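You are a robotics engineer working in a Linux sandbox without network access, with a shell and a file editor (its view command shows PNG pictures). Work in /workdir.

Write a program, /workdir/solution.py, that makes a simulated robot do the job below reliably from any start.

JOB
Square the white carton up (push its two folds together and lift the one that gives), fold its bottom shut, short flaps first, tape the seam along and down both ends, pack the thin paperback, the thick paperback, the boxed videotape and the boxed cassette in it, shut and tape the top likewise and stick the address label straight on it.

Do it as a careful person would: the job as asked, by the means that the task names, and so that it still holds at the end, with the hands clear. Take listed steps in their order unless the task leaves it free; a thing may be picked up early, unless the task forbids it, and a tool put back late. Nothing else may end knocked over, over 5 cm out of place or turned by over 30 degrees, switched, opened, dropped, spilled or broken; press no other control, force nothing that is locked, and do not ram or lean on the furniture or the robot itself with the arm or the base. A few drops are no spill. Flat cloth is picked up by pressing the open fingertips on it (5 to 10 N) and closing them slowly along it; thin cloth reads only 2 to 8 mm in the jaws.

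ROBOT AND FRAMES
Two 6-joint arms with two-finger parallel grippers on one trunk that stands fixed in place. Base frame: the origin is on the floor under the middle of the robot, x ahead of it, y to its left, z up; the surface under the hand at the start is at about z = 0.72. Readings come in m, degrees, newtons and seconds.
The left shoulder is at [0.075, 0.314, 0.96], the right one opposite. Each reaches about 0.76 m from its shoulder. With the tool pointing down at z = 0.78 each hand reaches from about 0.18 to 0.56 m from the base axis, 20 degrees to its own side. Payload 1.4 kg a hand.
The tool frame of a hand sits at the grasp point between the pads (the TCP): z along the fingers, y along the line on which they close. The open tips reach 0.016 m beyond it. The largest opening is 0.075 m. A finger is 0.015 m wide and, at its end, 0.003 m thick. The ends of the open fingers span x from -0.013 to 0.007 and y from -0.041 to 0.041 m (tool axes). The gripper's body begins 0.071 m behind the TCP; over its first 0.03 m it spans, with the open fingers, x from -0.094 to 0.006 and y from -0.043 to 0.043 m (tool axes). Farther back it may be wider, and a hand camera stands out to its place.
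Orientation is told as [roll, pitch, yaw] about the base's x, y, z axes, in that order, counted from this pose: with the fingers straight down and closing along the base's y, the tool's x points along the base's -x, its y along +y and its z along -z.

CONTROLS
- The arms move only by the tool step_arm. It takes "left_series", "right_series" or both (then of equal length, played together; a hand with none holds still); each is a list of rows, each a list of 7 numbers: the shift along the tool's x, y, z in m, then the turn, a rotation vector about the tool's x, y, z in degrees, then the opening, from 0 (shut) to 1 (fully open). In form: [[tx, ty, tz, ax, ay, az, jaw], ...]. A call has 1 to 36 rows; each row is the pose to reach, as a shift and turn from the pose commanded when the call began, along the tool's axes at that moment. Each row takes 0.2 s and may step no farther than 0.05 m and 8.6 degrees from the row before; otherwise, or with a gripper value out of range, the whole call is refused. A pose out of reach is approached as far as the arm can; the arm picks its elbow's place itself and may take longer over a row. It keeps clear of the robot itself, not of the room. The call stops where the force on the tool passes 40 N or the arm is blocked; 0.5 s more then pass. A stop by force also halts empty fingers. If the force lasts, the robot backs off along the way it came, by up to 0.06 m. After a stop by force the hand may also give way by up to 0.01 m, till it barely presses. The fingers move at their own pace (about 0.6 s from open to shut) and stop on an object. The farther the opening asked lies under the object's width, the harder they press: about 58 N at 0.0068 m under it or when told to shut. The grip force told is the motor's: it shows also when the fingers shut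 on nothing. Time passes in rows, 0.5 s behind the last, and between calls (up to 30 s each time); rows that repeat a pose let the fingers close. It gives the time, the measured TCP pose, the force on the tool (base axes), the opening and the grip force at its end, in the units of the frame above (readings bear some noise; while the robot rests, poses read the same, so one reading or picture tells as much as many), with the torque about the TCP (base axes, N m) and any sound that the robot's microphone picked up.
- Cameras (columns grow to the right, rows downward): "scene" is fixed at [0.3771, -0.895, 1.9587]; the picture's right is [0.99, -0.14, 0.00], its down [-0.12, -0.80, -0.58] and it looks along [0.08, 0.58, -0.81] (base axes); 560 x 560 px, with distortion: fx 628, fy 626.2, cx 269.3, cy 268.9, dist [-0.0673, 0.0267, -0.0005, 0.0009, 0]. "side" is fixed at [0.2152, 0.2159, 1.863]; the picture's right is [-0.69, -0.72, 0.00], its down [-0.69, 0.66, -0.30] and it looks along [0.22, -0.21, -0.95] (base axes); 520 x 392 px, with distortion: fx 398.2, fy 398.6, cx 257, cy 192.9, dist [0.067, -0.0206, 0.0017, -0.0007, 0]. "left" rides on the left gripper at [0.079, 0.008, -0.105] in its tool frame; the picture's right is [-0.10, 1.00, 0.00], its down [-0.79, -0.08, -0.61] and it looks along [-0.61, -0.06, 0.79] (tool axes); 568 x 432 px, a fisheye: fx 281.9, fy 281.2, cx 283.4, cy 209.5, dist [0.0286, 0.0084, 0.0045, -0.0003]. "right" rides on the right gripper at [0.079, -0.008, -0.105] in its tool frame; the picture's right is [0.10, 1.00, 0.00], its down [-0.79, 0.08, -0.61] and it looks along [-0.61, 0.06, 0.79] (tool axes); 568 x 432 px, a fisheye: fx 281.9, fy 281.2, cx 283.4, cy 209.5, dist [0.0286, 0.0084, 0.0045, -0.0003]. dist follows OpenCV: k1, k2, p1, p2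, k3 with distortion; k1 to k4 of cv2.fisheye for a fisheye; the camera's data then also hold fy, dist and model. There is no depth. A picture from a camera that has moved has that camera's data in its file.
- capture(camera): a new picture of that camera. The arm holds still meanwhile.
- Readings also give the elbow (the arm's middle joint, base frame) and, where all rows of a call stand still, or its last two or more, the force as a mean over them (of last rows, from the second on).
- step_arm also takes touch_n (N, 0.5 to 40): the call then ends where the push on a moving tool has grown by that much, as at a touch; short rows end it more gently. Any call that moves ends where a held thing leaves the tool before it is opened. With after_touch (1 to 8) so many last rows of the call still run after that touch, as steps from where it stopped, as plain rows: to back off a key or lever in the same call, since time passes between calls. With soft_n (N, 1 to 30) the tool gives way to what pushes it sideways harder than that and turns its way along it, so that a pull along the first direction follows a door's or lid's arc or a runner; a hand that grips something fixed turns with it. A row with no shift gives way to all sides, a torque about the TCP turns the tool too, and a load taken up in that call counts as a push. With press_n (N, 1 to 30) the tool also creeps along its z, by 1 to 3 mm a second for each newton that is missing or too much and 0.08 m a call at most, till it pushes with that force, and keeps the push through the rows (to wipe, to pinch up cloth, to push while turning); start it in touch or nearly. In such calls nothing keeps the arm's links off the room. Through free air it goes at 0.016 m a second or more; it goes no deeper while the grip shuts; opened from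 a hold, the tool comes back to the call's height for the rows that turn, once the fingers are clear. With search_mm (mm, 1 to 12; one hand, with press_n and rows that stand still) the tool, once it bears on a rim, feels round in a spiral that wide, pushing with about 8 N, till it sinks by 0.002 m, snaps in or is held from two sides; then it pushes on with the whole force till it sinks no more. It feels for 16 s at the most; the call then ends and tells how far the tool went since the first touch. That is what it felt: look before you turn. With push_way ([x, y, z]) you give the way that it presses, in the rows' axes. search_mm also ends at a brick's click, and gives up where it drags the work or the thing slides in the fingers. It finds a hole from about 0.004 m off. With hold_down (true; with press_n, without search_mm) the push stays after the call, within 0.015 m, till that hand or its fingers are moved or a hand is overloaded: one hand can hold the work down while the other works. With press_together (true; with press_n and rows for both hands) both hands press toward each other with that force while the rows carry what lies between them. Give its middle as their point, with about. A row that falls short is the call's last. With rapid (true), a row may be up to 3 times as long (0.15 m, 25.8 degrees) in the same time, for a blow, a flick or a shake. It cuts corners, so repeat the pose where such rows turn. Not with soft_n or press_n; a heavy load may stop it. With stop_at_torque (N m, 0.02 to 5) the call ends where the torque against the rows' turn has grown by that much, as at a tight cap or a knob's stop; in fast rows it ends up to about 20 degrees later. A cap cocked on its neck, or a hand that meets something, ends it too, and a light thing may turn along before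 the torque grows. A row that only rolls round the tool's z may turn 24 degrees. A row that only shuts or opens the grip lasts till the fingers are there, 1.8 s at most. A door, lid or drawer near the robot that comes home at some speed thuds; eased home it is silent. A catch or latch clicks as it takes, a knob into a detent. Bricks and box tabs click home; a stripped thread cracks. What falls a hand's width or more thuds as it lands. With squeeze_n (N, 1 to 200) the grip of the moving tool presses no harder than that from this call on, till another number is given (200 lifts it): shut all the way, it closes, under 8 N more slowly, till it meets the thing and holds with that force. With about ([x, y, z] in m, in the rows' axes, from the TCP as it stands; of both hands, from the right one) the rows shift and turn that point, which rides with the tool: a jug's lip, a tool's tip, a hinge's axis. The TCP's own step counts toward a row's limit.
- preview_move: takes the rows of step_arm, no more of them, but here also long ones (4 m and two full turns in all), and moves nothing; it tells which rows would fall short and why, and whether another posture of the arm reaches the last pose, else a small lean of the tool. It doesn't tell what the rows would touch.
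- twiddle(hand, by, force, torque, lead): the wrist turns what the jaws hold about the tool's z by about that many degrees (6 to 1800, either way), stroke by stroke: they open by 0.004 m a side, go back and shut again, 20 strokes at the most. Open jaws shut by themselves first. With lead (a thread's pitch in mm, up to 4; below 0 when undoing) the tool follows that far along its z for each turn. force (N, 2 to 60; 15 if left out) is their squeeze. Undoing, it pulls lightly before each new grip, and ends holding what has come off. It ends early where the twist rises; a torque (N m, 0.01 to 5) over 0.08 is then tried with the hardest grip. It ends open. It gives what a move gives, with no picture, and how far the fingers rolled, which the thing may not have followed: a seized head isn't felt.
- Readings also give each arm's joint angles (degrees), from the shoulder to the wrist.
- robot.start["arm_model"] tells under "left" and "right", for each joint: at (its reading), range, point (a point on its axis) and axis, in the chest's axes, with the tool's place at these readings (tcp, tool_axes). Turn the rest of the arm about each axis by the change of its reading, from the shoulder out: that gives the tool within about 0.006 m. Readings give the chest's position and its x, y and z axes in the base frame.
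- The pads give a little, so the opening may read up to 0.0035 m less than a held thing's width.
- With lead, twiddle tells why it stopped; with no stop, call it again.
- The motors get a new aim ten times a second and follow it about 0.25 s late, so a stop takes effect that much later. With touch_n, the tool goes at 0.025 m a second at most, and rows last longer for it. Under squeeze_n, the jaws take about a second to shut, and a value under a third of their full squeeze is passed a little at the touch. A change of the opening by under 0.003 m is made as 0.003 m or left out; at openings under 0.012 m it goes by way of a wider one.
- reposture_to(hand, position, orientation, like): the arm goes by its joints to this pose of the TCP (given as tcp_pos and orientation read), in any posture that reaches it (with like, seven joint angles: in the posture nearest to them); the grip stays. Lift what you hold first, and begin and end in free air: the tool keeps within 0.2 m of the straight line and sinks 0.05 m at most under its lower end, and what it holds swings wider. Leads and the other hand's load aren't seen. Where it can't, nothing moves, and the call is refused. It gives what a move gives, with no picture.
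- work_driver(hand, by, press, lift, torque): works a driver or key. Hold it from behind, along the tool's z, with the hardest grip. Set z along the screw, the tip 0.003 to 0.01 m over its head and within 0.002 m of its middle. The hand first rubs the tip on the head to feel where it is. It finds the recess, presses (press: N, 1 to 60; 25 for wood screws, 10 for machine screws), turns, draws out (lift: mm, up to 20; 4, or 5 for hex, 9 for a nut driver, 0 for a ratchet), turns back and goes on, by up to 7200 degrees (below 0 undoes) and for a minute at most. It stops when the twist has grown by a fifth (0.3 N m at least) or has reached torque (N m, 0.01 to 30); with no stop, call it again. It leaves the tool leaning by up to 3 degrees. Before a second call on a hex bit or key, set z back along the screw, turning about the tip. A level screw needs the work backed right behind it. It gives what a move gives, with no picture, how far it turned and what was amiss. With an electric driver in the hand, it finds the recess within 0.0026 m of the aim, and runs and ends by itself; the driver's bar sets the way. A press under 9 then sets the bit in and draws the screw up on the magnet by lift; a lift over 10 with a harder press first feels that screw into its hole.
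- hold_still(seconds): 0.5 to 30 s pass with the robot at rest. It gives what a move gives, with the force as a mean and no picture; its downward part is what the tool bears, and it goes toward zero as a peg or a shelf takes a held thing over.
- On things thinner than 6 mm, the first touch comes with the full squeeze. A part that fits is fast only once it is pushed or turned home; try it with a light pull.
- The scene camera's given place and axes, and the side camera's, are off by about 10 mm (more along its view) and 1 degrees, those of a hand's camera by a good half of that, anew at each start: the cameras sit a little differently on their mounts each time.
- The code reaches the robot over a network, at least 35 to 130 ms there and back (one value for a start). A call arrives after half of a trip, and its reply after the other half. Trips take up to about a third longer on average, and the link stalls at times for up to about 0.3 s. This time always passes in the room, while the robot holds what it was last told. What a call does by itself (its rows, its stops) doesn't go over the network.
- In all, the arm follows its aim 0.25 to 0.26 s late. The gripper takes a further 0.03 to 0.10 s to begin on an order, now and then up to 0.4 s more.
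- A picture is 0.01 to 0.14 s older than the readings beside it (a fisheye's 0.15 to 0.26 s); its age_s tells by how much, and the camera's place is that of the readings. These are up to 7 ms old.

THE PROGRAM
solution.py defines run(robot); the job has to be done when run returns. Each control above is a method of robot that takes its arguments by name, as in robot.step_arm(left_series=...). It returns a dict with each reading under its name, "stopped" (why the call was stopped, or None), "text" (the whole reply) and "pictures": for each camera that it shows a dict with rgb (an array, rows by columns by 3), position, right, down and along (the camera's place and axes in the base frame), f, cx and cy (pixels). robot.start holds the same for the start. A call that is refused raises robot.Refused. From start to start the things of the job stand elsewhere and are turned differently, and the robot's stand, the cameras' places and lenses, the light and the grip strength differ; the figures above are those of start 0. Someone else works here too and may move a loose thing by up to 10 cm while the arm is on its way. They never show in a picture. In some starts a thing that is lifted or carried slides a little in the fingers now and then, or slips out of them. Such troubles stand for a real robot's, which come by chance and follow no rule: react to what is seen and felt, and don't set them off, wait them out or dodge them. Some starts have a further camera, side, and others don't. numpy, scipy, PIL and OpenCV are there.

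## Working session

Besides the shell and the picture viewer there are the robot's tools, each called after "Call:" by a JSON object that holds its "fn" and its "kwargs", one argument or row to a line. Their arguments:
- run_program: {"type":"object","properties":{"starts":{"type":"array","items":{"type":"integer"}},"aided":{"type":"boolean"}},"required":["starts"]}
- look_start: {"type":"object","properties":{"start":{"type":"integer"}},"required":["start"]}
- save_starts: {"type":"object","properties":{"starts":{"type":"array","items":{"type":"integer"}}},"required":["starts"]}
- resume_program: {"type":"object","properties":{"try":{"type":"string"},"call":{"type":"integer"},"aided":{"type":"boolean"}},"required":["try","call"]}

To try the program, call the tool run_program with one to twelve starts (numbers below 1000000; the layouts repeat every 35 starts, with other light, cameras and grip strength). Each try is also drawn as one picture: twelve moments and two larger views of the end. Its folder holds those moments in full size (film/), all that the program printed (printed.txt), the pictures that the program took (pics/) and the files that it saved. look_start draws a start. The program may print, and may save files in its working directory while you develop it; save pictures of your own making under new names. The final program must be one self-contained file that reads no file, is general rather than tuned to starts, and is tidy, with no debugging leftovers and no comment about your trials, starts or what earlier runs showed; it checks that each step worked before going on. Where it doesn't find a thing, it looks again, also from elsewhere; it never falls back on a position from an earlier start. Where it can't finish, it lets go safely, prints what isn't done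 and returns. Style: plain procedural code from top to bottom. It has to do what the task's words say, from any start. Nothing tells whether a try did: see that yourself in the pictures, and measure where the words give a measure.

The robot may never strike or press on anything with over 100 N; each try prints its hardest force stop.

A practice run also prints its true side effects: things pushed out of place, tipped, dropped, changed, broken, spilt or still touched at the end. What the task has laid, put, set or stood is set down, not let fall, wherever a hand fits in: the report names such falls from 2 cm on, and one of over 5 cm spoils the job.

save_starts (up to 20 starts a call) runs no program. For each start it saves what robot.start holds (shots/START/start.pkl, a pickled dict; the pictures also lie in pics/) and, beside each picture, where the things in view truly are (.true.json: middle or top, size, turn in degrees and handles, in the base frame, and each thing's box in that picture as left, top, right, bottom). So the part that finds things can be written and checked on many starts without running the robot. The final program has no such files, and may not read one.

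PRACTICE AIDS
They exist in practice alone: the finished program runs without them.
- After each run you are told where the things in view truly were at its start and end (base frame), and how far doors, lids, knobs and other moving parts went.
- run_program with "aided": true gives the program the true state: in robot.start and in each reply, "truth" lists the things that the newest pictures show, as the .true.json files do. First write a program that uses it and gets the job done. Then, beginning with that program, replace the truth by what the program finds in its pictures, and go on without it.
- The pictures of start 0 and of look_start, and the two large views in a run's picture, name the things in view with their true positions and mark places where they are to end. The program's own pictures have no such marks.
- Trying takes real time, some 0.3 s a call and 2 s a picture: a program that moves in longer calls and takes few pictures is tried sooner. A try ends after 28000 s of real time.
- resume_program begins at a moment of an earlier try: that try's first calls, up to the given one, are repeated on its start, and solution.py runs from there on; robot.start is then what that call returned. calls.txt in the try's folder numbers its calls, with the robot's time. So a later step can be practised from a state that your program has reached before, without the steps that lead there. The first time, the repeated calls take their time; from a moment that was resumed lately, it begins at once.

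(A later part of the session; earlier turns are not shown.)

```bash
cd /workdir && cat src/fold.py src/gun.py src/tape.py src/turn.py
```

```text
# ---------------------------------------------------------------- folding an end shut

def rim_at(d=0.0, m=0.0, z=0.0):
    """A point told from the middle of the carton's upper rim, along and across the seam."""
    c = S["carton"]
    return c["at"] + c["R"] @ vec(d, m, HIGH / 2 + z)


def on_flap(k, angle, up_by, off=0.0, clear=0.0):
    hinge, along, up, out = flap(S["carton"], k, angle)
    return hinge + up_by * up + (off if k in (0, 3) else -off) * along + (CARD + clear) * out


def pinch(k, angle, lean, off, up_by, jaw):
    """The way point at which the fingers straddle a flap, leaning in its plane toward the robot."""
    _, along, up, out = flap(S["carton"], k, angle)
    along = along if k in (0, 3) else -along
    return on_flap(k, angle, up_by, off, -CARD / 2), axes(-cosd(lean) * up - sind(lean) * along, x=cosd(lean) * along - sind(lean) * up), jaw


def tilted(yaw, along, across):
    """Tool axes that lean along and across the seam."""
    R = S["carton"]["R"]
    return axes(-R @ vec(math.tan(math.radians(along)), math.tan(math.radians(across)), 1), x=R @ rot(EZ, yaw) @ EX)


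def short_pinch(k, angle, up_by=0.068, jaw=0.0):
    return pinch(k, angle, 32, -0.002, up_by, jaw)


def long_pinch(k, angle, jaw=0.0, off=0.096):
    return pinch(k, angle, 69 if k == 3 else 62, off, 0.06, jaw)


def crease_short(k):
    """The right hand bends a short flap in till it stays aslant, and keeps hold of it."""
    angle = S["carton"]["flaps"][0, k]
    travel("right", short_pinch(k, angle, 0.125, 0.6))
    go(right=short_pinch(k, angle, jaw=0.6), step=0.02, rest=1)
    go(right=short_pinch(k, angle), rest=2, squeeze_n=40)
    go(right=[short_pinch(k, a) for a in (10, 20, 30, 40, 50) if a > angle], rest=10)
    go(right=[short_pinch(k, a) for a in (37, 24)], rest=1)
    S["carton"]["flaps"][0, k] = 24


def fold_short_flaps(depth):
    """Ends with the right hand's open fingertips holding both short flaps down by this depth."""
    crease_short(0)
    go(right=[short_pinch(0, 24, jaw=0.3), short_pinch(0, 24, jaw=0.6), short_pinch(0, 24, 0.125, 0.6)])
    watch("left"); check("creased 0")
    crease_short(2)
    watch("left"); check("creased 2")

    def push(angle, force, clear=0.0):
        way = finger(on_flap(0, angle, np.interp(angle, (30, 60, 100), (0.06, 0.056, 0.048)), 0, clear),
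                     tilted(0, np.interp(angle, (30, 95), (42, 55)), 0), 0)
        return leaning("left", way, -force * flap(S["carton"], 0, angle)[3])

    def bear(force):
        return leaning("left", finger(on_flap(0, 106, 0.044), tilted(0, 74, 0), 0), -force * EZ, rim_at(0.105))
    travel("left", push(20, 0, 0.025))
    go(left=[push(*step) for step in ((25, 0), (40, 2), (55, 3.5), (70, 4.5), (85, 5.5), (100, 6))] + [bear(6), moved(bear(13), -0.004 * EZ)], step=0.012)
    watch(flaps=(100, 0, 24, 0)); check("bear", ["left"])

    def press(angle, lean, force, off=0.0, jaw=0.6):
        R, out = short_pinch(2, lean)[1], flap(S["carton"], 2, angle)[3]
        return leaning("right", finger(on_flap(2, angle, 0.056, off, 0.0023), R, jaw, np.sign(R[:, 1] @ flap(S["carton"], 2, lean)[3])), -force * out)
    go(right=[press(26, 24, 0, 0, jaw) for jaw in (0.2, 0.4, 0.6)] + [press(*step) for step in (
        (40, 24, 2), (55, 20, 3.5), (70, 14, 5, 0.005), (85, 7, 5, 0.01), (100, 0, 5, 0.012), (120, 0, 5, 0.012))], step=0.012, rest=15)
    watch(flaps=(100, 0, 110, 0)); check("pressed", ["right"])
    go(right=[plug(-0.006, 0.6, -0.035), plug(-0.006, 0.8, -0.018), plug(-0.006, 1, -0.003)], step=0.008)
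    watch(); check("slid", ["right"])
    settle(right=plug(-0.006))
    go(right=moved(S["right"]["aim"] + (1,), (0.006 - depth) * EZ))
    go(left=[moved(bear(0), 0.02 * EZ), finger(rim_at(0.1, 0, 0.04), tilted(0, 55, 0), 0), finger(rim_at(0.16, 0, 0.05), tilted(0, 55, 0), 0)])
    watch(); check("plugged", ["right"])


def plug(z, jaw=1.0, d=0.0, m=0.018):
    return finger(rim_at(d, m, z), tilted(90, 0, 22), jaw)


def drag_to(goal, grip):
    """Moves the standing carton by a flap that the left hand holds."""
    c, ways = S["carton"], []
    for t in np.linspace(0, 1, 4)[1:]:
        S["carton"] = dict(c, **dict(zip(("at", "R"), blend((c["at"], c["R"]), (goal["at"], goal["R"]), t))))
        ways.append(grip())
    go(left=ways, step=0.015, turn=4)
    put_carton(S["carton"])


def crease_long_flaps():
    """Bends both long flaps over the short ones till they stay aslant."""
    for k in (3, 1):
        angle = S["carton"]["flaps"][0, k]
        go(left=[long_pinch(k, angle, 0.5, 0.165), long_pinch(k, angle, 0.5)], rest=1)
        go(left=long_pinch(k, angle), rest=2, squeeze_n=200)
        go(left=[long_pinch(k, a) for a in (10, 20, 30, 40, 54) if a > angle])
        if k == 3:
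            go(right=[plug(0), plug(0.03, 0.5, 0, 0.024), plug(0.1, 0, 0, 0.048)])
            aside("right")
        go(left=[long_pinch(k, a) for a in (62, 70, 76)])
        if k == 1:
            watch("right", flaps=(88, 74, 88, 40))
            drag_to(work_spot(S["carton"], (0.44, -0.015, 138)), lambda: long_pinch(1, 76))
        note(S["robot"].hold_still(seconds=15))
        snap(); check("76")
        go(left=[long_pinch(k, a) for a in (66, 55, 44)] + [long_pinch(k, 44, 0.4)] * 2 + [long_pinch(k, 44, 0.4, 0.17)])
        watch("right", flaps=(88, 43 * (k == 1), 88, 43)); check("creased")


def hold_shut():
    go(left=[on_both(44, 0 * EZ, 0.055, 0.15), on_both(44, 0 * EZ, 0.055), on_both(44, 0 * EZ, 0.015)])
    go(left=[on_both(angle, -force * EZ) for angle, force in ((44, 0), (55, 4), (66, 9), (78, 14), (90, 18))], step=0.012)
    watch("right", flaps=(90, 88, 90, 88)); check("held", ["left"])


def on_both(angle, force, above=0.0, d=0.05):
    """The left hand with a fingertip on each long flap."""
    jaw = min(1.0, (0.0768 - 0.053 * sind(angle)) / 0.04)
    return leaning("left", finger(rim_at(d, 0, 0.053 * cosd(angle) + 0.003 + above), tilted(0, 60, 0), jaw), force)


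# ---------------------------------------------------------------- handling the tape gun

ROLLER = vec(0.234, -0.033, 0.002)
GUN_BALLS = np.vstack([line((-0.05, 0, 0), (0.05, 0, 0), 6, 0.014), line((0.16, -0.02, 0), (0.228, -0.022, 0), 4, 0.025)]
                      + [[0.129 + 0.025 * cosd(a), 0.027 + 0.025 * sind(a), 0, 0.029] for a in range(0, 360, 45)])


def gun_grip(x, slope, side):
    """A hand's pose in the gun's frame; side is -1 where the hand's camera is over the tape roll."""
    return vec(x, 0, -0.004), axes((cosd(slope), 0, -sind(slope)), y=side * EY)


PLAIN_GRIP, TAPING_GRIP = gun_grip(0.018, 90, 1), gun_grip(0.04, 88, -1)


def over_gun(spot, grip, lift=0.0, jaw=0.0):
    R = rot(EZ, spot[1])
    return spot[0] + R @ grip[0] + (HANDLE - TABLE + lift) * EZ, R @ grip[1], jaw


def gun_balls(spot, lift=0.0):
    return np.c_[GUN_BALLS[:, :3] @ rot(EZ, spot[1]).T + spot[0] + (HANDLE - TABLE + lift) * EZ, GUN_BALLS[:, 3]]


def parking():
    """A place on the board where the gun lies turned so far that the hand can also take it the other way round."""
    board, things = S["board"], obstacles("table", "gun", "board")

    def spot(x):
        return beside(board, x[0], x[1]), board[1] + x[2]

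    def merit(x):
        rests = vec((0.1, 0.02), (0.15, 0.02)) @ rot(EZ, x[2])[:2, :2].T + x[:2]
        ways = [over_gun(spot(x), grip, lift, 0.6) for grip in (PLAIN_GRIP, TAPING_GRIP) for lift in (0, 0.06)]
        return min(gap(gun_balls(spot(x)), things), ease("right", ways, "table", "gun", "board"), (vec(0.165, 0.13) - np.abs(rests)).min(),
                   0.02 if x[2] > 0 else 0.015)
    starts = [(x, y, yaw) for x, y in ((-0.19, -0.03), (-0.19, 0.0), (-0.17, 0.02)) for yaw in (35, 50, 65, 80)]
    starts += [(x, y, yaw) for x, y in ((0, 0.1), (0.04, 0.1), (-0.04, 0.12)) for yaw in (-50, -65, -80)]
    x, room = search(merit, starts, (0.015, 0.015, 6), 200)
    log("   parking", x, room)
    return spot(x)


def take_gun(grip):
    """Grips the gun's handle, and notes how the gun lies in the hand."""
    for _ in range(4):
        spot = S["gun"]
        travel("right", over_gun(spot, grip, 0.1, 1.0), rest=1)
        put("gun", spot_of("gun", pictures("right"), spot[0], 0.12, spot[1], 40, ["right"]))
        if np.linalg.norm(S["gun"][0] - spot[0]) > 0.02 or abs(wrapped(S["gun"][1] - spot[1])) > 8:
            continue
        spot = S["gun"]
        for lift in (0.04, 0.0):
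            reach_to("right", over_gun(spot, grip, lift, 0.75))
        go(right=(None, None, 0), rest=2, squeeze_n=200)
        hand, R = S["right"], rot(EZ, spot[1])
        if 0.016 < hand["width"] < 0.028:
            x, _, z = (hand["p"] - spot[0] - (HANDLE - TABLE) * EZ) @ R
            S["grip"] = vec(x, 0, z), axes((hand["R"][:, 2] @ R) * vec(1, 0, 1), y=grip[1][:, 1])
            hand["load"] = [np.c_[(GUN_BALLS[:, :3] - S["grip"][0]) @ S["grip"][1], GUN_BALLS[:, 3]]]
            hand["weight"] = 4.5, (vec(0.11, 0.01, 0) - S["grip"][0]) @ S["grip"][1]
            del S["room"]["gun"]
            tg("taken")
            return
        go(right=[(None, None, 0.6)] * 2 + [over_gun(spot, grip, 0.1, 0.6)])
    raise Trouble("the tape gun is not gripped")


def lay_gun(spot):
    go(right=[over_gun(spot, S["grip"], 0.01), over_gun(spot, S["grip"], -0.002)], step=0.012, rest=1)
    S["right"].update(load=[], weight=None)
    go(right=[over_gun(spot, S["grip"], 0, jaw) for jaw in (0, 0, 0.4, 0.6, 0.6)] + [over_gun(spot, S["grip"], 0.1, 0.6)])
    put("gun", spot)


def shift_gun(to):
    """Carries the gun from where it lies to another place on the board."""
    take_gun(PLAIN_GRIP)
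    at, yaw = S["gun"]
    spots = [(at + t * (to[0] - at), yaw + t * wrapped(to[1] - yaw)) for t in np.linspace(0, 1, 7)]
    lift = max((0.025, 0.09), key=lambda z: min(ease("right", [over_gun(spot, S["grip"], z) for spot in spots[1:-1]], "table", "board"), 0.008))
    go(right=[over_gun(spot, S["grip"], lift) for spot in spots], step=0.02)
    snap(); tg("carried %g" % lift)
    lay_gun(to)
    snap(); tg("laid")


def fetch_gun():
    if "parking" not in S:
        S["parking"] = parking()
        shift_gun(S["parking"])
    take_gun(TAPING_GRIP)
    snap("right")
    go(right=over_gun(S["gun"], S["grip"], 0.1), step=0.02, rest=1)
    snap("right"); snap(); tg("lifted")


# ---------------------------------------------------------------- taping

ON_WALL, ON_TOP = LONG / 2 + CARD + 0.012, CARD + 0.012


def gun_way(d, z, slant):
    """The way point that puts the roller's middle at a point by the rim; the handle leans by slant along the seam."""
    seam, _, up = S["carton"]["R"].T
    x, y = -up * cosd(slant) - seam * sind(slant), -seam * cosd(slant) + up * sind(slant)
    R = np.column_stack([x, y, np.cross(x, y)])
    return rim_at(d, 0, z) + R @ (S["grip"][0] - ROLLER), R @ S["grip"][1], 0.0


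def roller_now():
    hand, c = S["right"], S["carton"]
    return (hand["p"] + hand["R"] @ S["grip"][1].T @ (ROLLER - S["grip"][0]) - rim_at()) @ c["R"]


def roll(*steps, left=None, step=0.008):
    """Leads the roller through steps (d, z, slant, push along the seam, push upward), and tells what was heard.
    What the roller then lacks, other than toward the card that it presses on, is added to later steps."""
    R, ways = S["carton"]["R"], []
    for d, z, slant, along, up in steps:
        ways.append(leaning("right", moved(gun_way(d, z, slant), R @ S["trim"]), R @ vec(along, 0, up), rim_at(d, 0, z)))
    reply = go(right=ways, left=left, step=step, turn=6, rest=1)
    if reply["stopped"]:
        raise Trouble("the tape gun was stopped: " + reply["stopped"])
    lack = (vec(d, 0, z) - roller_now()) * (along == 0, 1, up == 0)
    S["trim"] = np.clip(S["trim"] + np.clip(0.7 * lack, -0.008, 0.008), -0.02, 0.02)
    report(steps[-1])
    return reply["text"].partition("heard:")[2]


def side_hold(x, force, above=0.0):
    """The left hand bearing on the far long flap, clear of the gun's track."""
    R = axes(S["carton"]["R"] @ rot(EZ, x[1]) @ vec(sind(x[2]), 0, -cosd(x[2])), x=-EZ) @ rot(EZ, x[3])
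    return leaning("left", finger(rim_at(x[0], -0.062, CARD + above), R, 0), force)


def best_side_hold():
    track = ((0.02, ON_TOP, 5), (0.11, ON_TOP, 25), (0.14, 0.02, 45), (0.14, 0, 62), (ON_WALL, -0.055, 62), (ON_WALL, -0.055, 30))
    gun = np.vstack([arm_balls("right", *gun_way(*point))[::2] for point in track])

    def merit(x):
        ways = [side_hold(x, 0 * EZ), side_hold(x, -14 * EZ)]
        room = min(between(arm_balls("left", *way)[::2], gun) for way in ways)
        return min(room, ease("left", ways, "carton"), 0.04) - np.abs(x - (0.04, 145, 60, -60)) @ (0.1, 2e-5, 1e-4, 2e-5)
    x, room = search(merit, [(0.06, 145, 60, -60)], (0.02, 12, 6, 15), 60)
    log("   side hold", x, room)
    return x


def tape_seam():
    """Lays one strip up the far end, along the seam and down the near end."""
    seam, S["trim"] = S["carton"]["R"][:, 0], np.zeros(3)
    hold = lambda push: on_both(90, -18 * EZ - push * seam)
    travel("right", gun_way(-0.175, -0.045, -64))
    roll((-0.145, -0.055, -64, 0, 0))
    roll((-ON_WALL, -0.055, -64, 0, 0), (-ON_WALL, -0.055, -64, 4, 0), left=[hold(0), hold(3)])
    roll((-ON_WALL, -0.025, -64, 4, 0))
    roll((-ON_WALL, 0.003, -62, 3.5, 0))
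    roll((-0.135, 0.008, -60, 0, 0), (-0.13, 0.03, -40, 0, 0), (-0.108, 0.03, 0, 0, 0), left=hold(0), step=0.015)
    roll((-0.108, ON_TOP, 0, 0, 0), (-0.108, ON_TOP, 0, 0, -4))
    for d in (-0.07, -0.03, 0.015):
        roll((d, ON_TOP, 3, 0, -4))
    x = best_side_hold()
    go(left=[on_both(90, 0 * EZ, 0.01, 0.085), on_both(90, 0 * EZ, 0.035, 0.13)])
    travel("left", side_hold(x, 0 * EZ, 0.035))
    go(left=[side_hold(x, 0 * EZ, 0.004), side_hold(x, -14 * EZ)], step=0.012, rest=1)
    watch(); check("hold", ["left"]); mark("hold")
    for d, slant in ((0.06, 12), (0.11, 20)):
        roll((d, ON_TOP, slant, 0, -4))
    roll((0.112, 0.028, 24, 0, 0), (0.138, 0.022, 48, 0, 0), (0.14, -0.014, 64, 0, 0), step=0.015)
    roll((ON_WALL, -0.014, 64, 0, 0), (ON_WALL, -0.014, 64, -4, 0), left=[side_hold(x, -14 * EZ), side_hold(x, -14 * EZ + 2.5 * seam)])
    for z in (-0.035, -0.055):
        roll((ON_WALL, z, 64, -4, 0))
    snap("left")
    roll((ON_WALL, -0.055, 48, -3, 0), (ON_WALL, -0.055, 28, -3, 0))
    roll((0.15, -0.05, 30, 0, 0), (0.145, 0.04, 20, 0, 0), (-0.04, 0.08, 0, 0, 0), left=side_hold(x, -14 * EZ), step=0.02)
    go(left=[side_hold(x, 0 * EZ, 0.01), side_hold(x, 0 * EZ, 0.06)])
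    snap("left")
    aside("left")
    travel("right", over_gun(S["parking"], S["grip"], 0.07))
    lay_gun(S["parking"])
    aside("right")
    watch(*HANDS); check("off")


# ---------------------------------------------------------------- turning the carton between both hands

def end_grip(h, x, c, clear=0.0, force=0.0):
    """A hand's shut fingertips at the middle of an end wall; x tells how it is toed in, pitched and rolled."""
    side = (1, -1)[h == "right"]
    d, m, u = c["R"].T
    R = axes(-side * sind(x[0]) * d - cosd(x[0]) * (cosd(x[1]) * u + sind(x[1]) * m), x=d) @ rot(EZ, x[2] - 90)
    return leaning(h, finger(c["at"] + side * (LONG / 2 + CARD + 0.002 + clear) * d - 0.008 * u, R, 0), -side * force * d)


def tipped(c, goal, tip, s, lift=0.0):
    """The standing carton, part of its way to (x, y, azimuth), where it is tipped toward the robot by an angle."""
    R = rot(EZ, (goal[2] - heading(c["R"][:, 0])) * min(1, 1.6 * s)) @ rot(c["R"][:, 0], tip * s) @ c["R"]
    at = c["at"] + (goal - c["at"]) * s * (2 - s)
    at[2] = TABLE + lift - R[2] @ vec(0, -WIDE / 2 - CARD, TABLE - c["at"][2])
    return carton(at, R, c["shear"], c["flaps"])


def best_carry(c, goal, tip, pitch, lift):
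    """A place near the goal for the carton, and the two hands' grips on the way there."""
    wish, things = vec(*goal, 36, pitch, 0, 36, pitch, 0), obstacles("table", "carton")

    def merit(x):
        path = [tipped(c, x[:3], tip, s, lift) for s in (0.3, 0.6, 1)]
        least = min(0.02, min(gap(carton_balls(now), things) for now in path), x[0] - 0.1 - S["edge"], (min(x[3], x[6]) - 22) / 250)
        for h, grip in zip(HANDS, (x[3:6], x[6:])):
            ways = [end_grip(h, grip, now) for now in path] + [end_grip(h, grip, now, 0.02) for now in (c, path[-1])]
            least = min(least, ease(h, ways, "carton"))
        return least - np.abs(x - wish) @ (0.06, 0.06, 2e-4, 1e-4, 5e-5, 3e-4, 1e-4, 5e-5, 3e-4)
    x, room = search(merit, [wish], (0.012, 0.015, 4, 4, 6, 4, 4, 6, 4), 120)
    log("   carry", np.round(x, 3), room)
    return x[:3], dict(left=x[3:6], right=x[6:])


def carry(goal, tip, pitch, lift):
    """Takes the standing carton between both hands, turns it, tips it by an angle and sets it down."""
    c = S["carton"]
    goal, grips = best_carry(c, goal, tip, pitch, lift)
    end = tipped(c, goal, tip, 1)

    def both(*steps):
        return {h: [end_grip(h, grips[h], *step) for step in steps] for h in HANDS}
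    for h, ways in both((c, 0.025)).items():
        travel(h, ways[0])
    go(**both((c, 0.004), (c,), (c, 0, 7)), step=0.007, rest=1)
    check("squeezed", HANDS)
    go(**both(*[(tipped(c, goal, tip, s, lift), 0, 7) for s in np.linspace(0, 1, 9)], (tipped(c, goal, tip, 1, -0.003), 0, 7)), step=0.015, turn=5)
    go(**both((end,), (end, 0.02)), step=0.012)
    put_carton(carton(end["at"], end["R"] * vec(-1, 1, -1), 90, c["flaps"][::-1]) if tip else end)
    aside(*HANDS)
    watch(*HANDS, shift=0.03, turn=10)
    check("carried")


def lay_down():
    carry((0.45, 0, 90), 90, 76, 0.014)
```

```bash
cd /workdir && cat src/pack.py src/label.py
```

```text
# ---------------------------------------------------------------- taking items from the rack

def item_balls(name):
    """Points round both faces of an item, from its middle."""
    ring = np.array([(x, y, z) for x in (-1, -0.5, 0, 0.5, 1) for y in (-1, 1) for z in (-1, -0.33, 0.33, 1) if 1 in (abs(x), abs(z))])
    return ring * ITEMS[name]["size"] / 2


def item_grip(name, lean, from_end=0.03, depth=None):
    """The left hand's pose in an item's frame: on its spine, leaning toward its far end."""
    length, _, height = ITEMS[name]["size"]
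    R = axes((-sind(lean), 0, -cosd(lean)), x=EX)
    return vec(from_end - length / 2, 0, height / 2 - (depth or ITEMS[name]["depth"])) - R @ FINGER_END, R


def holding(pose, grip, jaw=0.0):
    return pose[0] + pose[1] @ grip[0], pose[1] @ grip[1], jaw


def held_pose(grip):
    R = S["left"]["R"] @ grip[1].T
    return S["left"]["p"] - R @ grip[0], R


def raised(pose, lift):
    return pose[0] + lift * EZ, pose[1]


def in_rack(name, rack, side=0):
    item = ITEMS[name]
    return beside(rack, 0, item["slot"], RACK_FLOOR - TABLE + item["size"][2] / 2), rot(EZ, rack[1] + side)


def best_grip(name, racks, grips):
    """The side and the grip that suit an item at these places of the rack, and the degrees of room that they leave the joints."""
    def room(side, grip):
        return min(solve("left", *holding(raised(in_rack(name, rack, side), z), grip)[:2])[1] for rack in racks for z in (0, 0.03))
    return max(((side, grip, min(10.0, float(room(side, grip)))) for grip in grips for side in (0, 180)), key=lambda choice: choice[2])


def packing_grip(name, rack):
    return best_grip(name, [rack], [item_grip(name, lean) for lean in (33, 36, 40)])


def see_rack():
    """Finds the rack anew by the items that are still in it."""
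    SHAPES["rack"] = [spine(name, ITEMS[name]["slot"]) for name in S["racked"]], 0.04 * len(S["racked"])
    for _ in range(3):
        old = S["rack"]
        middle = np.mean([in_rack(name, old)[0] for name in S["racked"]], 0)
        cams = [view("left", middle + 0.03 * EZ, 0, 0.28)] + pictures()
        put_rack(spot_of("rack", cams, old[0], 0.12, old[1], 45, ["left"]))
        if np.linalg.norm(S["rack"][0] - old[0]) < 0.04:
            break


def grip_item(name, side, grip, wary=True):
    """Grips an item in the rack, and gives the hand's pose in its frame; None if the item isn't there."""
    thick, hand, rack, pose = ITEMS[name]["size"][1], S["left"], S["rack"], in_rack(name, S["rack"], side)
    jaw = (thick + 0.02) / 0.075
    travel("left", holding((pose[0] + pose[1] @ vec(0.02, 0, 0.07), pose[1]), grip, jaw), rest=1)
    cams = pictures("left")
    at, yaw, contrast = find(cams, SHAPES["rack"][0], rack[0], 0.12, rack[1], 30)
    log("   hover", name, np.round(1000 * (at - rack[0]) @ pose[1]), yaw - rack[1], contrast); ti("hover", [name]); log(np.round(1000 * pose[0]))
    if wary and (np.linalg.norm(at - rack[0]) > 0.012 or abs(yaw - rack[1]) > 7):
        return None
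    S.setdefault("spines", {})[name] = lettering(cams[-1], name, pose)[0]
    go(left=[holding(raised(pose, z), grip, jaw) for z in (0.04, 0.005)], step=0.015, rest=1)
    settle(times=5, left=holding(pose, grip, jaw))
    go(left=(None, None, 0), rest=2, squeeze_n=200)
    log("   gripped", name, hand["width"], np.round(1000 * (pose[1].T @ (hand["p"] - pose[0]) - grip[0])), np.round(rotvec(pose[1].T @ hand["R"] @ grip[1].T)))
    if abs(hand["width"] - thick + 0.001) < 0.003:
        return (hand["p"] - pose[0]) @ pose[1] * vec(1, 0, 1), axes(hand["R"][:, 2] @ pose[1] * vec(1, 0, 1), x=EX)
    go(left=[(None, None, jaw)] * 2 + [holding(raised(pose, 0.07), grip, jaw)])
    return None


def place_for_rack(names, home):
    """The place nearest to its own at which the rack offers these items to the left hand."""
    things = obstacles("table", "rack", *ITEMS)
    for size, turn, pull in sorted((abs(pull) / 0.05 + (turn / 20) ** 2, turn, pull) for turn in range(-20, 21, 5) for pull in np.arange(-12, 13) / 100):
        spot = beside(home, 0, pull), home[1] + turn
        corners = np.array([(*beside(spot, x, y, 0.02), 0) for x in (-0.1, 0, 0.1) for y in (-0.1, 0, 0.1)])
        if all(packing_grip(name, spot)[2] > (7 if size else 3) for name in names) and (size == 0 or gap(corners, things) > 0.01):
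            return spot
    return home


def move_rack(to, wary):
    """Drags the rack by the videotape."""
    name, start = "boxed videotape", S["rack"]
    side, grip, _ = best_grip(name, [start, to], [item_grip(name, lean, 0.095, 0.033) for lean in (15, 25, 5, 35, -5)])
    grip = grip_item(name, side, grip, wary)
    if grip:
        first, last = held_pose(grip), in_rack(name, to, side)
        across = last[1][:, 1] * ((last[0] - first[0]) @ last[1][:, 1])
        force, twist, n = 5 * across / max(np.linalg.norm(across), 0.01), 0.0, 2 + int(np.linalg.norm(across) / 0.015)
        for k in range(1, n + 4):
            at, R = blend(first, last, min(1.0, k / n))
            go(left=leaning("left", holding((at + 0.005 * EZ, rot(EZ, twist) @ R), grip), force, at - 0.04 * EZ), step=0.008, turn=3, rest=1)
            now = held_pose(grip)
            lack, lag = (at - now[0]) @ R[:, 1], rotvec(R @ now[1].T)[2]
            force, twist = R[:, 1] * np.clip(force @ R[:, 1] + 200 * lack, -16, 16), np.clip(twist + 0.7 * lag, -14, 14)
            log("   drag", np.round(1000 * (at - now[0]) @ R), np.round(rotvec(R @ now[1].T) @ R), np.round(force, 1), twist, S["left"]["width"])
            if k >= n and abs(lack) < 0.004 and abs(lag) < 3:
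                break
        pose = vec(*now[0][:2], first[0][2]), rot(EZ, heading(now[1][:, 0]))
        go(left=[holding(pose, grip, jaw) for jaw in (0, 0, 0.62, 0.62, 0.62)] + [holding(raised(pose, 0.07), grip, 0.62)], step=0.015)
        put_rack(to)
        S["rack moved"] = True
    see_rack()
    ti("moved"); log(S["rack"], to)


def offer(names):
    """Brings the rack to where these items can be taken, as near to its own place as can be."""
    see_rack()
    for k in range(4):
        if not S.get("rack moved"):
            S["rack's place"] = S["rack"]
        to = place_for_rack(names, S["rack's place"])
        near = np.linalg.norm(to[0] - S["rack"][0]) < 0.025 and abs(wrapped(to[1] - S["rack"][1])) < 12
        if near and all(packing_grip(name, S["rack"])[2] > 3 for name in names):
            return
        move_rack(to, k == 0)


def in_hand(name, grip):
    """The grip as the hand's camera shows it."""
    cam, (at, R), tip = look("left"), held_pose(grip), finger_now("left")
    cam["hidden"][:] = 0
    same = recognise(cam, name, [(at, R)], 2)[1]
    poses = [(tip + R @ (rot(EY, pitch) @ ((at - tip) @ R) + z * EZ), R @ rot(EY, pitch)) for pitch in range(-10, 25, 2) for z in np.arange(-6, 3) / 500]
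    pose, likeness = recognise(cam, name, poses, 6)
    log("   in hand", same, likeness, np.round(1000 * (pose[0] - at) @ R), np.round(rotvec(R.T @ pose[1])))
    return grip


# ---------------------------------------------------------------- packing

OVER_FLAPS = HIGH + FLAP + 0.014


def in_carton(name, d, m, lift, pitch=0.0, tilt=0.0):
    """An item's pose with its lowest corner that far over the carton's floor."""
    R = rot(EX, tilt) @ rot(EY, pitch)
    return rim_at(d, m, CARD - HIGH + lift + np.abs(R[2]) @ ITEMS[name]["size"] / 2), S["carton"]["R"] @ R


def lead(grip, poses, step=0.015):
    """Leads the held item through poses; what it then lacks is added to later poses."""
    shift, turn = S["trim"]
    reply = go(left=[holding((at + shift, turned(turn) @ R), grip) for at, R in poses], step=step, turn=5, rest=1)
    at, R = held_pose(grip)
    S["trim"] = np.clip(shift + 0.7 * (poses[-1][0] - at), -0.015, 0.015), np.clip(turn + 0.7 * rotvec(poses[-1][1] @ R.T), -5, 5)
    Rc = S["carton"]["R"]
    log("   L", S["robot"].n, "want", np.round(1000 * (poses[-1][0] - rim_at(0, 0, CARD - HIGH)) @ Rc), "err", np.round(1000 * (at - poses[-1][0]) @ Rc), np.round(rotvec(R @ poses[-1][1].T) @ Rc, 1), "F", np.round(S["left"]["force"] @ Rc), "w", S["left"]["width"])
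    return reply


def take_item(name):
    """Lifts an item out of the rack, and gives the hand's pose in its frame."""
    hand = S["left"]
    for k in range(4):
        grip = grip_item(name, *packing_grip(name, S["rack"])[:2], k == 0)
        if grip:
            break
        see_rack()
    else:
        raise Trouble(f"the {name} is not gripped")
    in_hand(name, grip)
    points, pose = (item_balls(name) - grip[0]) @ grip[1], held_pose(grip)
    hand.update(load=[np.c_[points, np.zeros(len(points))]], weight=(ITEMS[name]["weight"], -grip[0] @ grip[1]))
    del S["room"][name]
    S["racked"].remove(name)
    back = unit((hand["shoulder"] - pose[0]) * vec(1, 1, 0)) @ pose[1][:, 0] * pose[1][:, 0]
    go(left=[holding(raised(pose, 0.04), grip), holding((pose[0] + 0.15 * EZ + 0.05 * back, pose[1]), grip)], step=0.02, rest=1)
    show("lifted", ["left"])
    return in_hand(name, grip)


def pack(name):
    """Stands an item in the carton beside the others, and shoves them up to the far wall with it."""
    (length, thick, _), (first, last, low, end, tilt) = ITEMS[name]["size"], ITEMS[name]["lane"]
    grip = take_item(name)
    watch("right"); check("before"); ti("lifted", [name]); log(np.round(1000 * held_pose(grip)[0]))
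    camera = (grip[0] + grip[1] @ WRIST[-1, :3])[0] + WRIST[-1, 3]
    d, pitch = (length / 2 - camera) / 2, 47 - heading(-grip[1][::-2, 2])

    def at(m, *lifts):
        return [in_carton(name, np.interp(z, (0.09, OVER_FLAPS), (d, d / 2)), m, z, np.interp(z, (0.06, OVER_FLAPS), (0, pitch)), tilt) for z in lifts]
    travel("left", holding(at(first, OVER_FLAPS)[0], grip), rest=1)
    in_hand(name, grip); snap(); ti("over", [name], 1); mark("over")
    S["trim"] = np.zeros(3), np.zeros(3)
    for lifts in ([OVER_FLAPS], (0.16, 0.12), (0.09, 0.06), [low]):
        lead(grip, at(first, *lifts))
    lead(grip, at(last, low, max(end, 0.006)), 0.006)
    snap("left"); snap(); ti("low", [n for n in ITEMS if n not in S["racked"]], 1)
    lead(grip, at(last, end), 0.006)
    S["left"].update(load=[], weight=None)
    (p, R), jaw = S["left"]["aim"], (thick + 0.01) / 0.075
    go(left=[(p, R, 0)] + [(p, R, jaw)] * 3)
    go(left=[holding(pose, grip, jaw) for pose in at(last, 0.03, 0.06)], step=0.015, rest=1)
    cam = look("left"); snap(); ti("off", [n for n in ITEMS if n not in S["racked"]], 1); check("after")
    middle, R = in_carton(name, d, last, 0)
    pose, likeness = recognise(cam, name, [(middle, R @ rot(EZ, turn)) for turn in np.arange(-8, 8.1, 2)], 25)
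    log("      inside", np.round(1000 * (pose[0] - rim_at()) @ R), round(heading((R.T @ pose[1])[:, 0])), likeness)
    go(left=[holding(pose, grip, jaw) for pose in at(last / 2, 0.11, 0.16)])


def pack_all():
    names = list(ITEMS)
    for pair in (names[:2], names[2:]):
        offer(pair)
        for name in pair:
            pack(name)
            mark(name)
    S["packed"] = True


# ---------------------------------------------------------------- the label

LABEL_TOP, LANE = 0.803, 0.02


def label_pinch(at, way, x, jaw=0.0):
    """The right hand pinching the label's end at a point while the label runs a level way; x is its slope and its skew."""
    return finger(at, axes(cosd(x[0]) * way - sind(x[0]) * EZ, y=EZ) @ rot(EY, x[1]), jaw)


def take_label():
    """Peels the label off the feeder."""
    old = S["label"]
    put("label", spot_of("label", pictures() + [view("right", old[0] + 0.083 * EZ)], old[0], 0.12, old[1], 40, ["right"]))
    spot, way = S["label"], rot(EZ, S["label"][1]) @ EX
    log("   label", spot); tl()

    def pinch_at(x, back, up, jaw=0.0):
        return label_pinch(beside(spot, -0.043 - back, 0, LABEL_TOP - TABLE + 0.004 + up), way, x, jaw)

    def merit(x):
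        ways = [pinch_at(x, 0.035, 0.01, 0.5), pinch_at(x, 0, 0, 0.5), pinch_at(x, 0, 0.09)]
        return min(ease("right", ways, "label"), 0.022) - np.abs(x - (28, 0)) @ (4e-4, 3e-4)
    x, room = search(merit, [(28, 0)], (6, 10), 40)
    log("   pinch", x, room)
    travel("right", pinch_at(x, 0.035, 0.01, 0.5), rest=1)
    reach_to("right", pinch_at(x, 0.025, 0.005, 0.5))
    reach_to("right", pinch_at(x, 0, 0, 0.5))
    go(right=(None, None, 0), rest=2, squeeze_n=200)
    show("pinched", ["right"])
    del S["room"]["label"][1]
    go(right=[pinch_at(x, 0, 0.07), pinch_at(x, 0, 0.13)], step=0.01); snap("right"); snap(); tl()
    return x[1]


def rub(d, m, force=0.0, above=0.0, jaw=0.0):
    """The left hand's fingertips on the carton's top."""
    return leaning("left", finger(rim_at(d, m, CARD + above), tilted(0, 35, 0), jaw), -force * EZ)


def stick_label():
    skew = take_label()
    mark("peeled")
    watch("left")
    seam = S["carton"]["R"][:, 0]

    def held(d, z, jaw=0.0):
        return label_pinch(rim_at(d, LANE, CARD + z), seam, (30, skew), jaw)
    travel("right", held(-0.025, 0.11), rest=1)
    for d, z in ((-0.025, 0.085), (-0.025, 0.05), (-0.035, 0.025), (-0.044, 0.006)):
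        reach_to("right", held(d, z), 1)
    snap("left"); snap(); tl(1)
    travel("left", rub(0.03, LANE, 0, 0.03))
    go(left=[rub(0.03, LANE), rub(0.03, LANE, 5)], step=0.01, rest=2)
    go(right=[held(-0.044, 0.011, 0.17)] * 3 + [held(-0.08, 0.014, 0.17)], step=0.008)
    aside("right")
    go(left=[rub(0.03, LANE), rub(0.03, LANE, 0, 0.025)])
    for jaw in (0, 0.65):
        go(left=[rub(-0.06, LANE, 0, 0.025, jaw)], rest=1)
        go(left=[rub(-0.06, LANE, 0, 0, jaw), rub(-0.06, LANE, 6, 0, jaw), rub(0.065, LANE, 6, 0, jaw), rub(0.065, LANE, 0, 0.025, jaw)], step=0.01)
    aside("left")
    watch(*HANDS); check("labelled"); tl(1)
```

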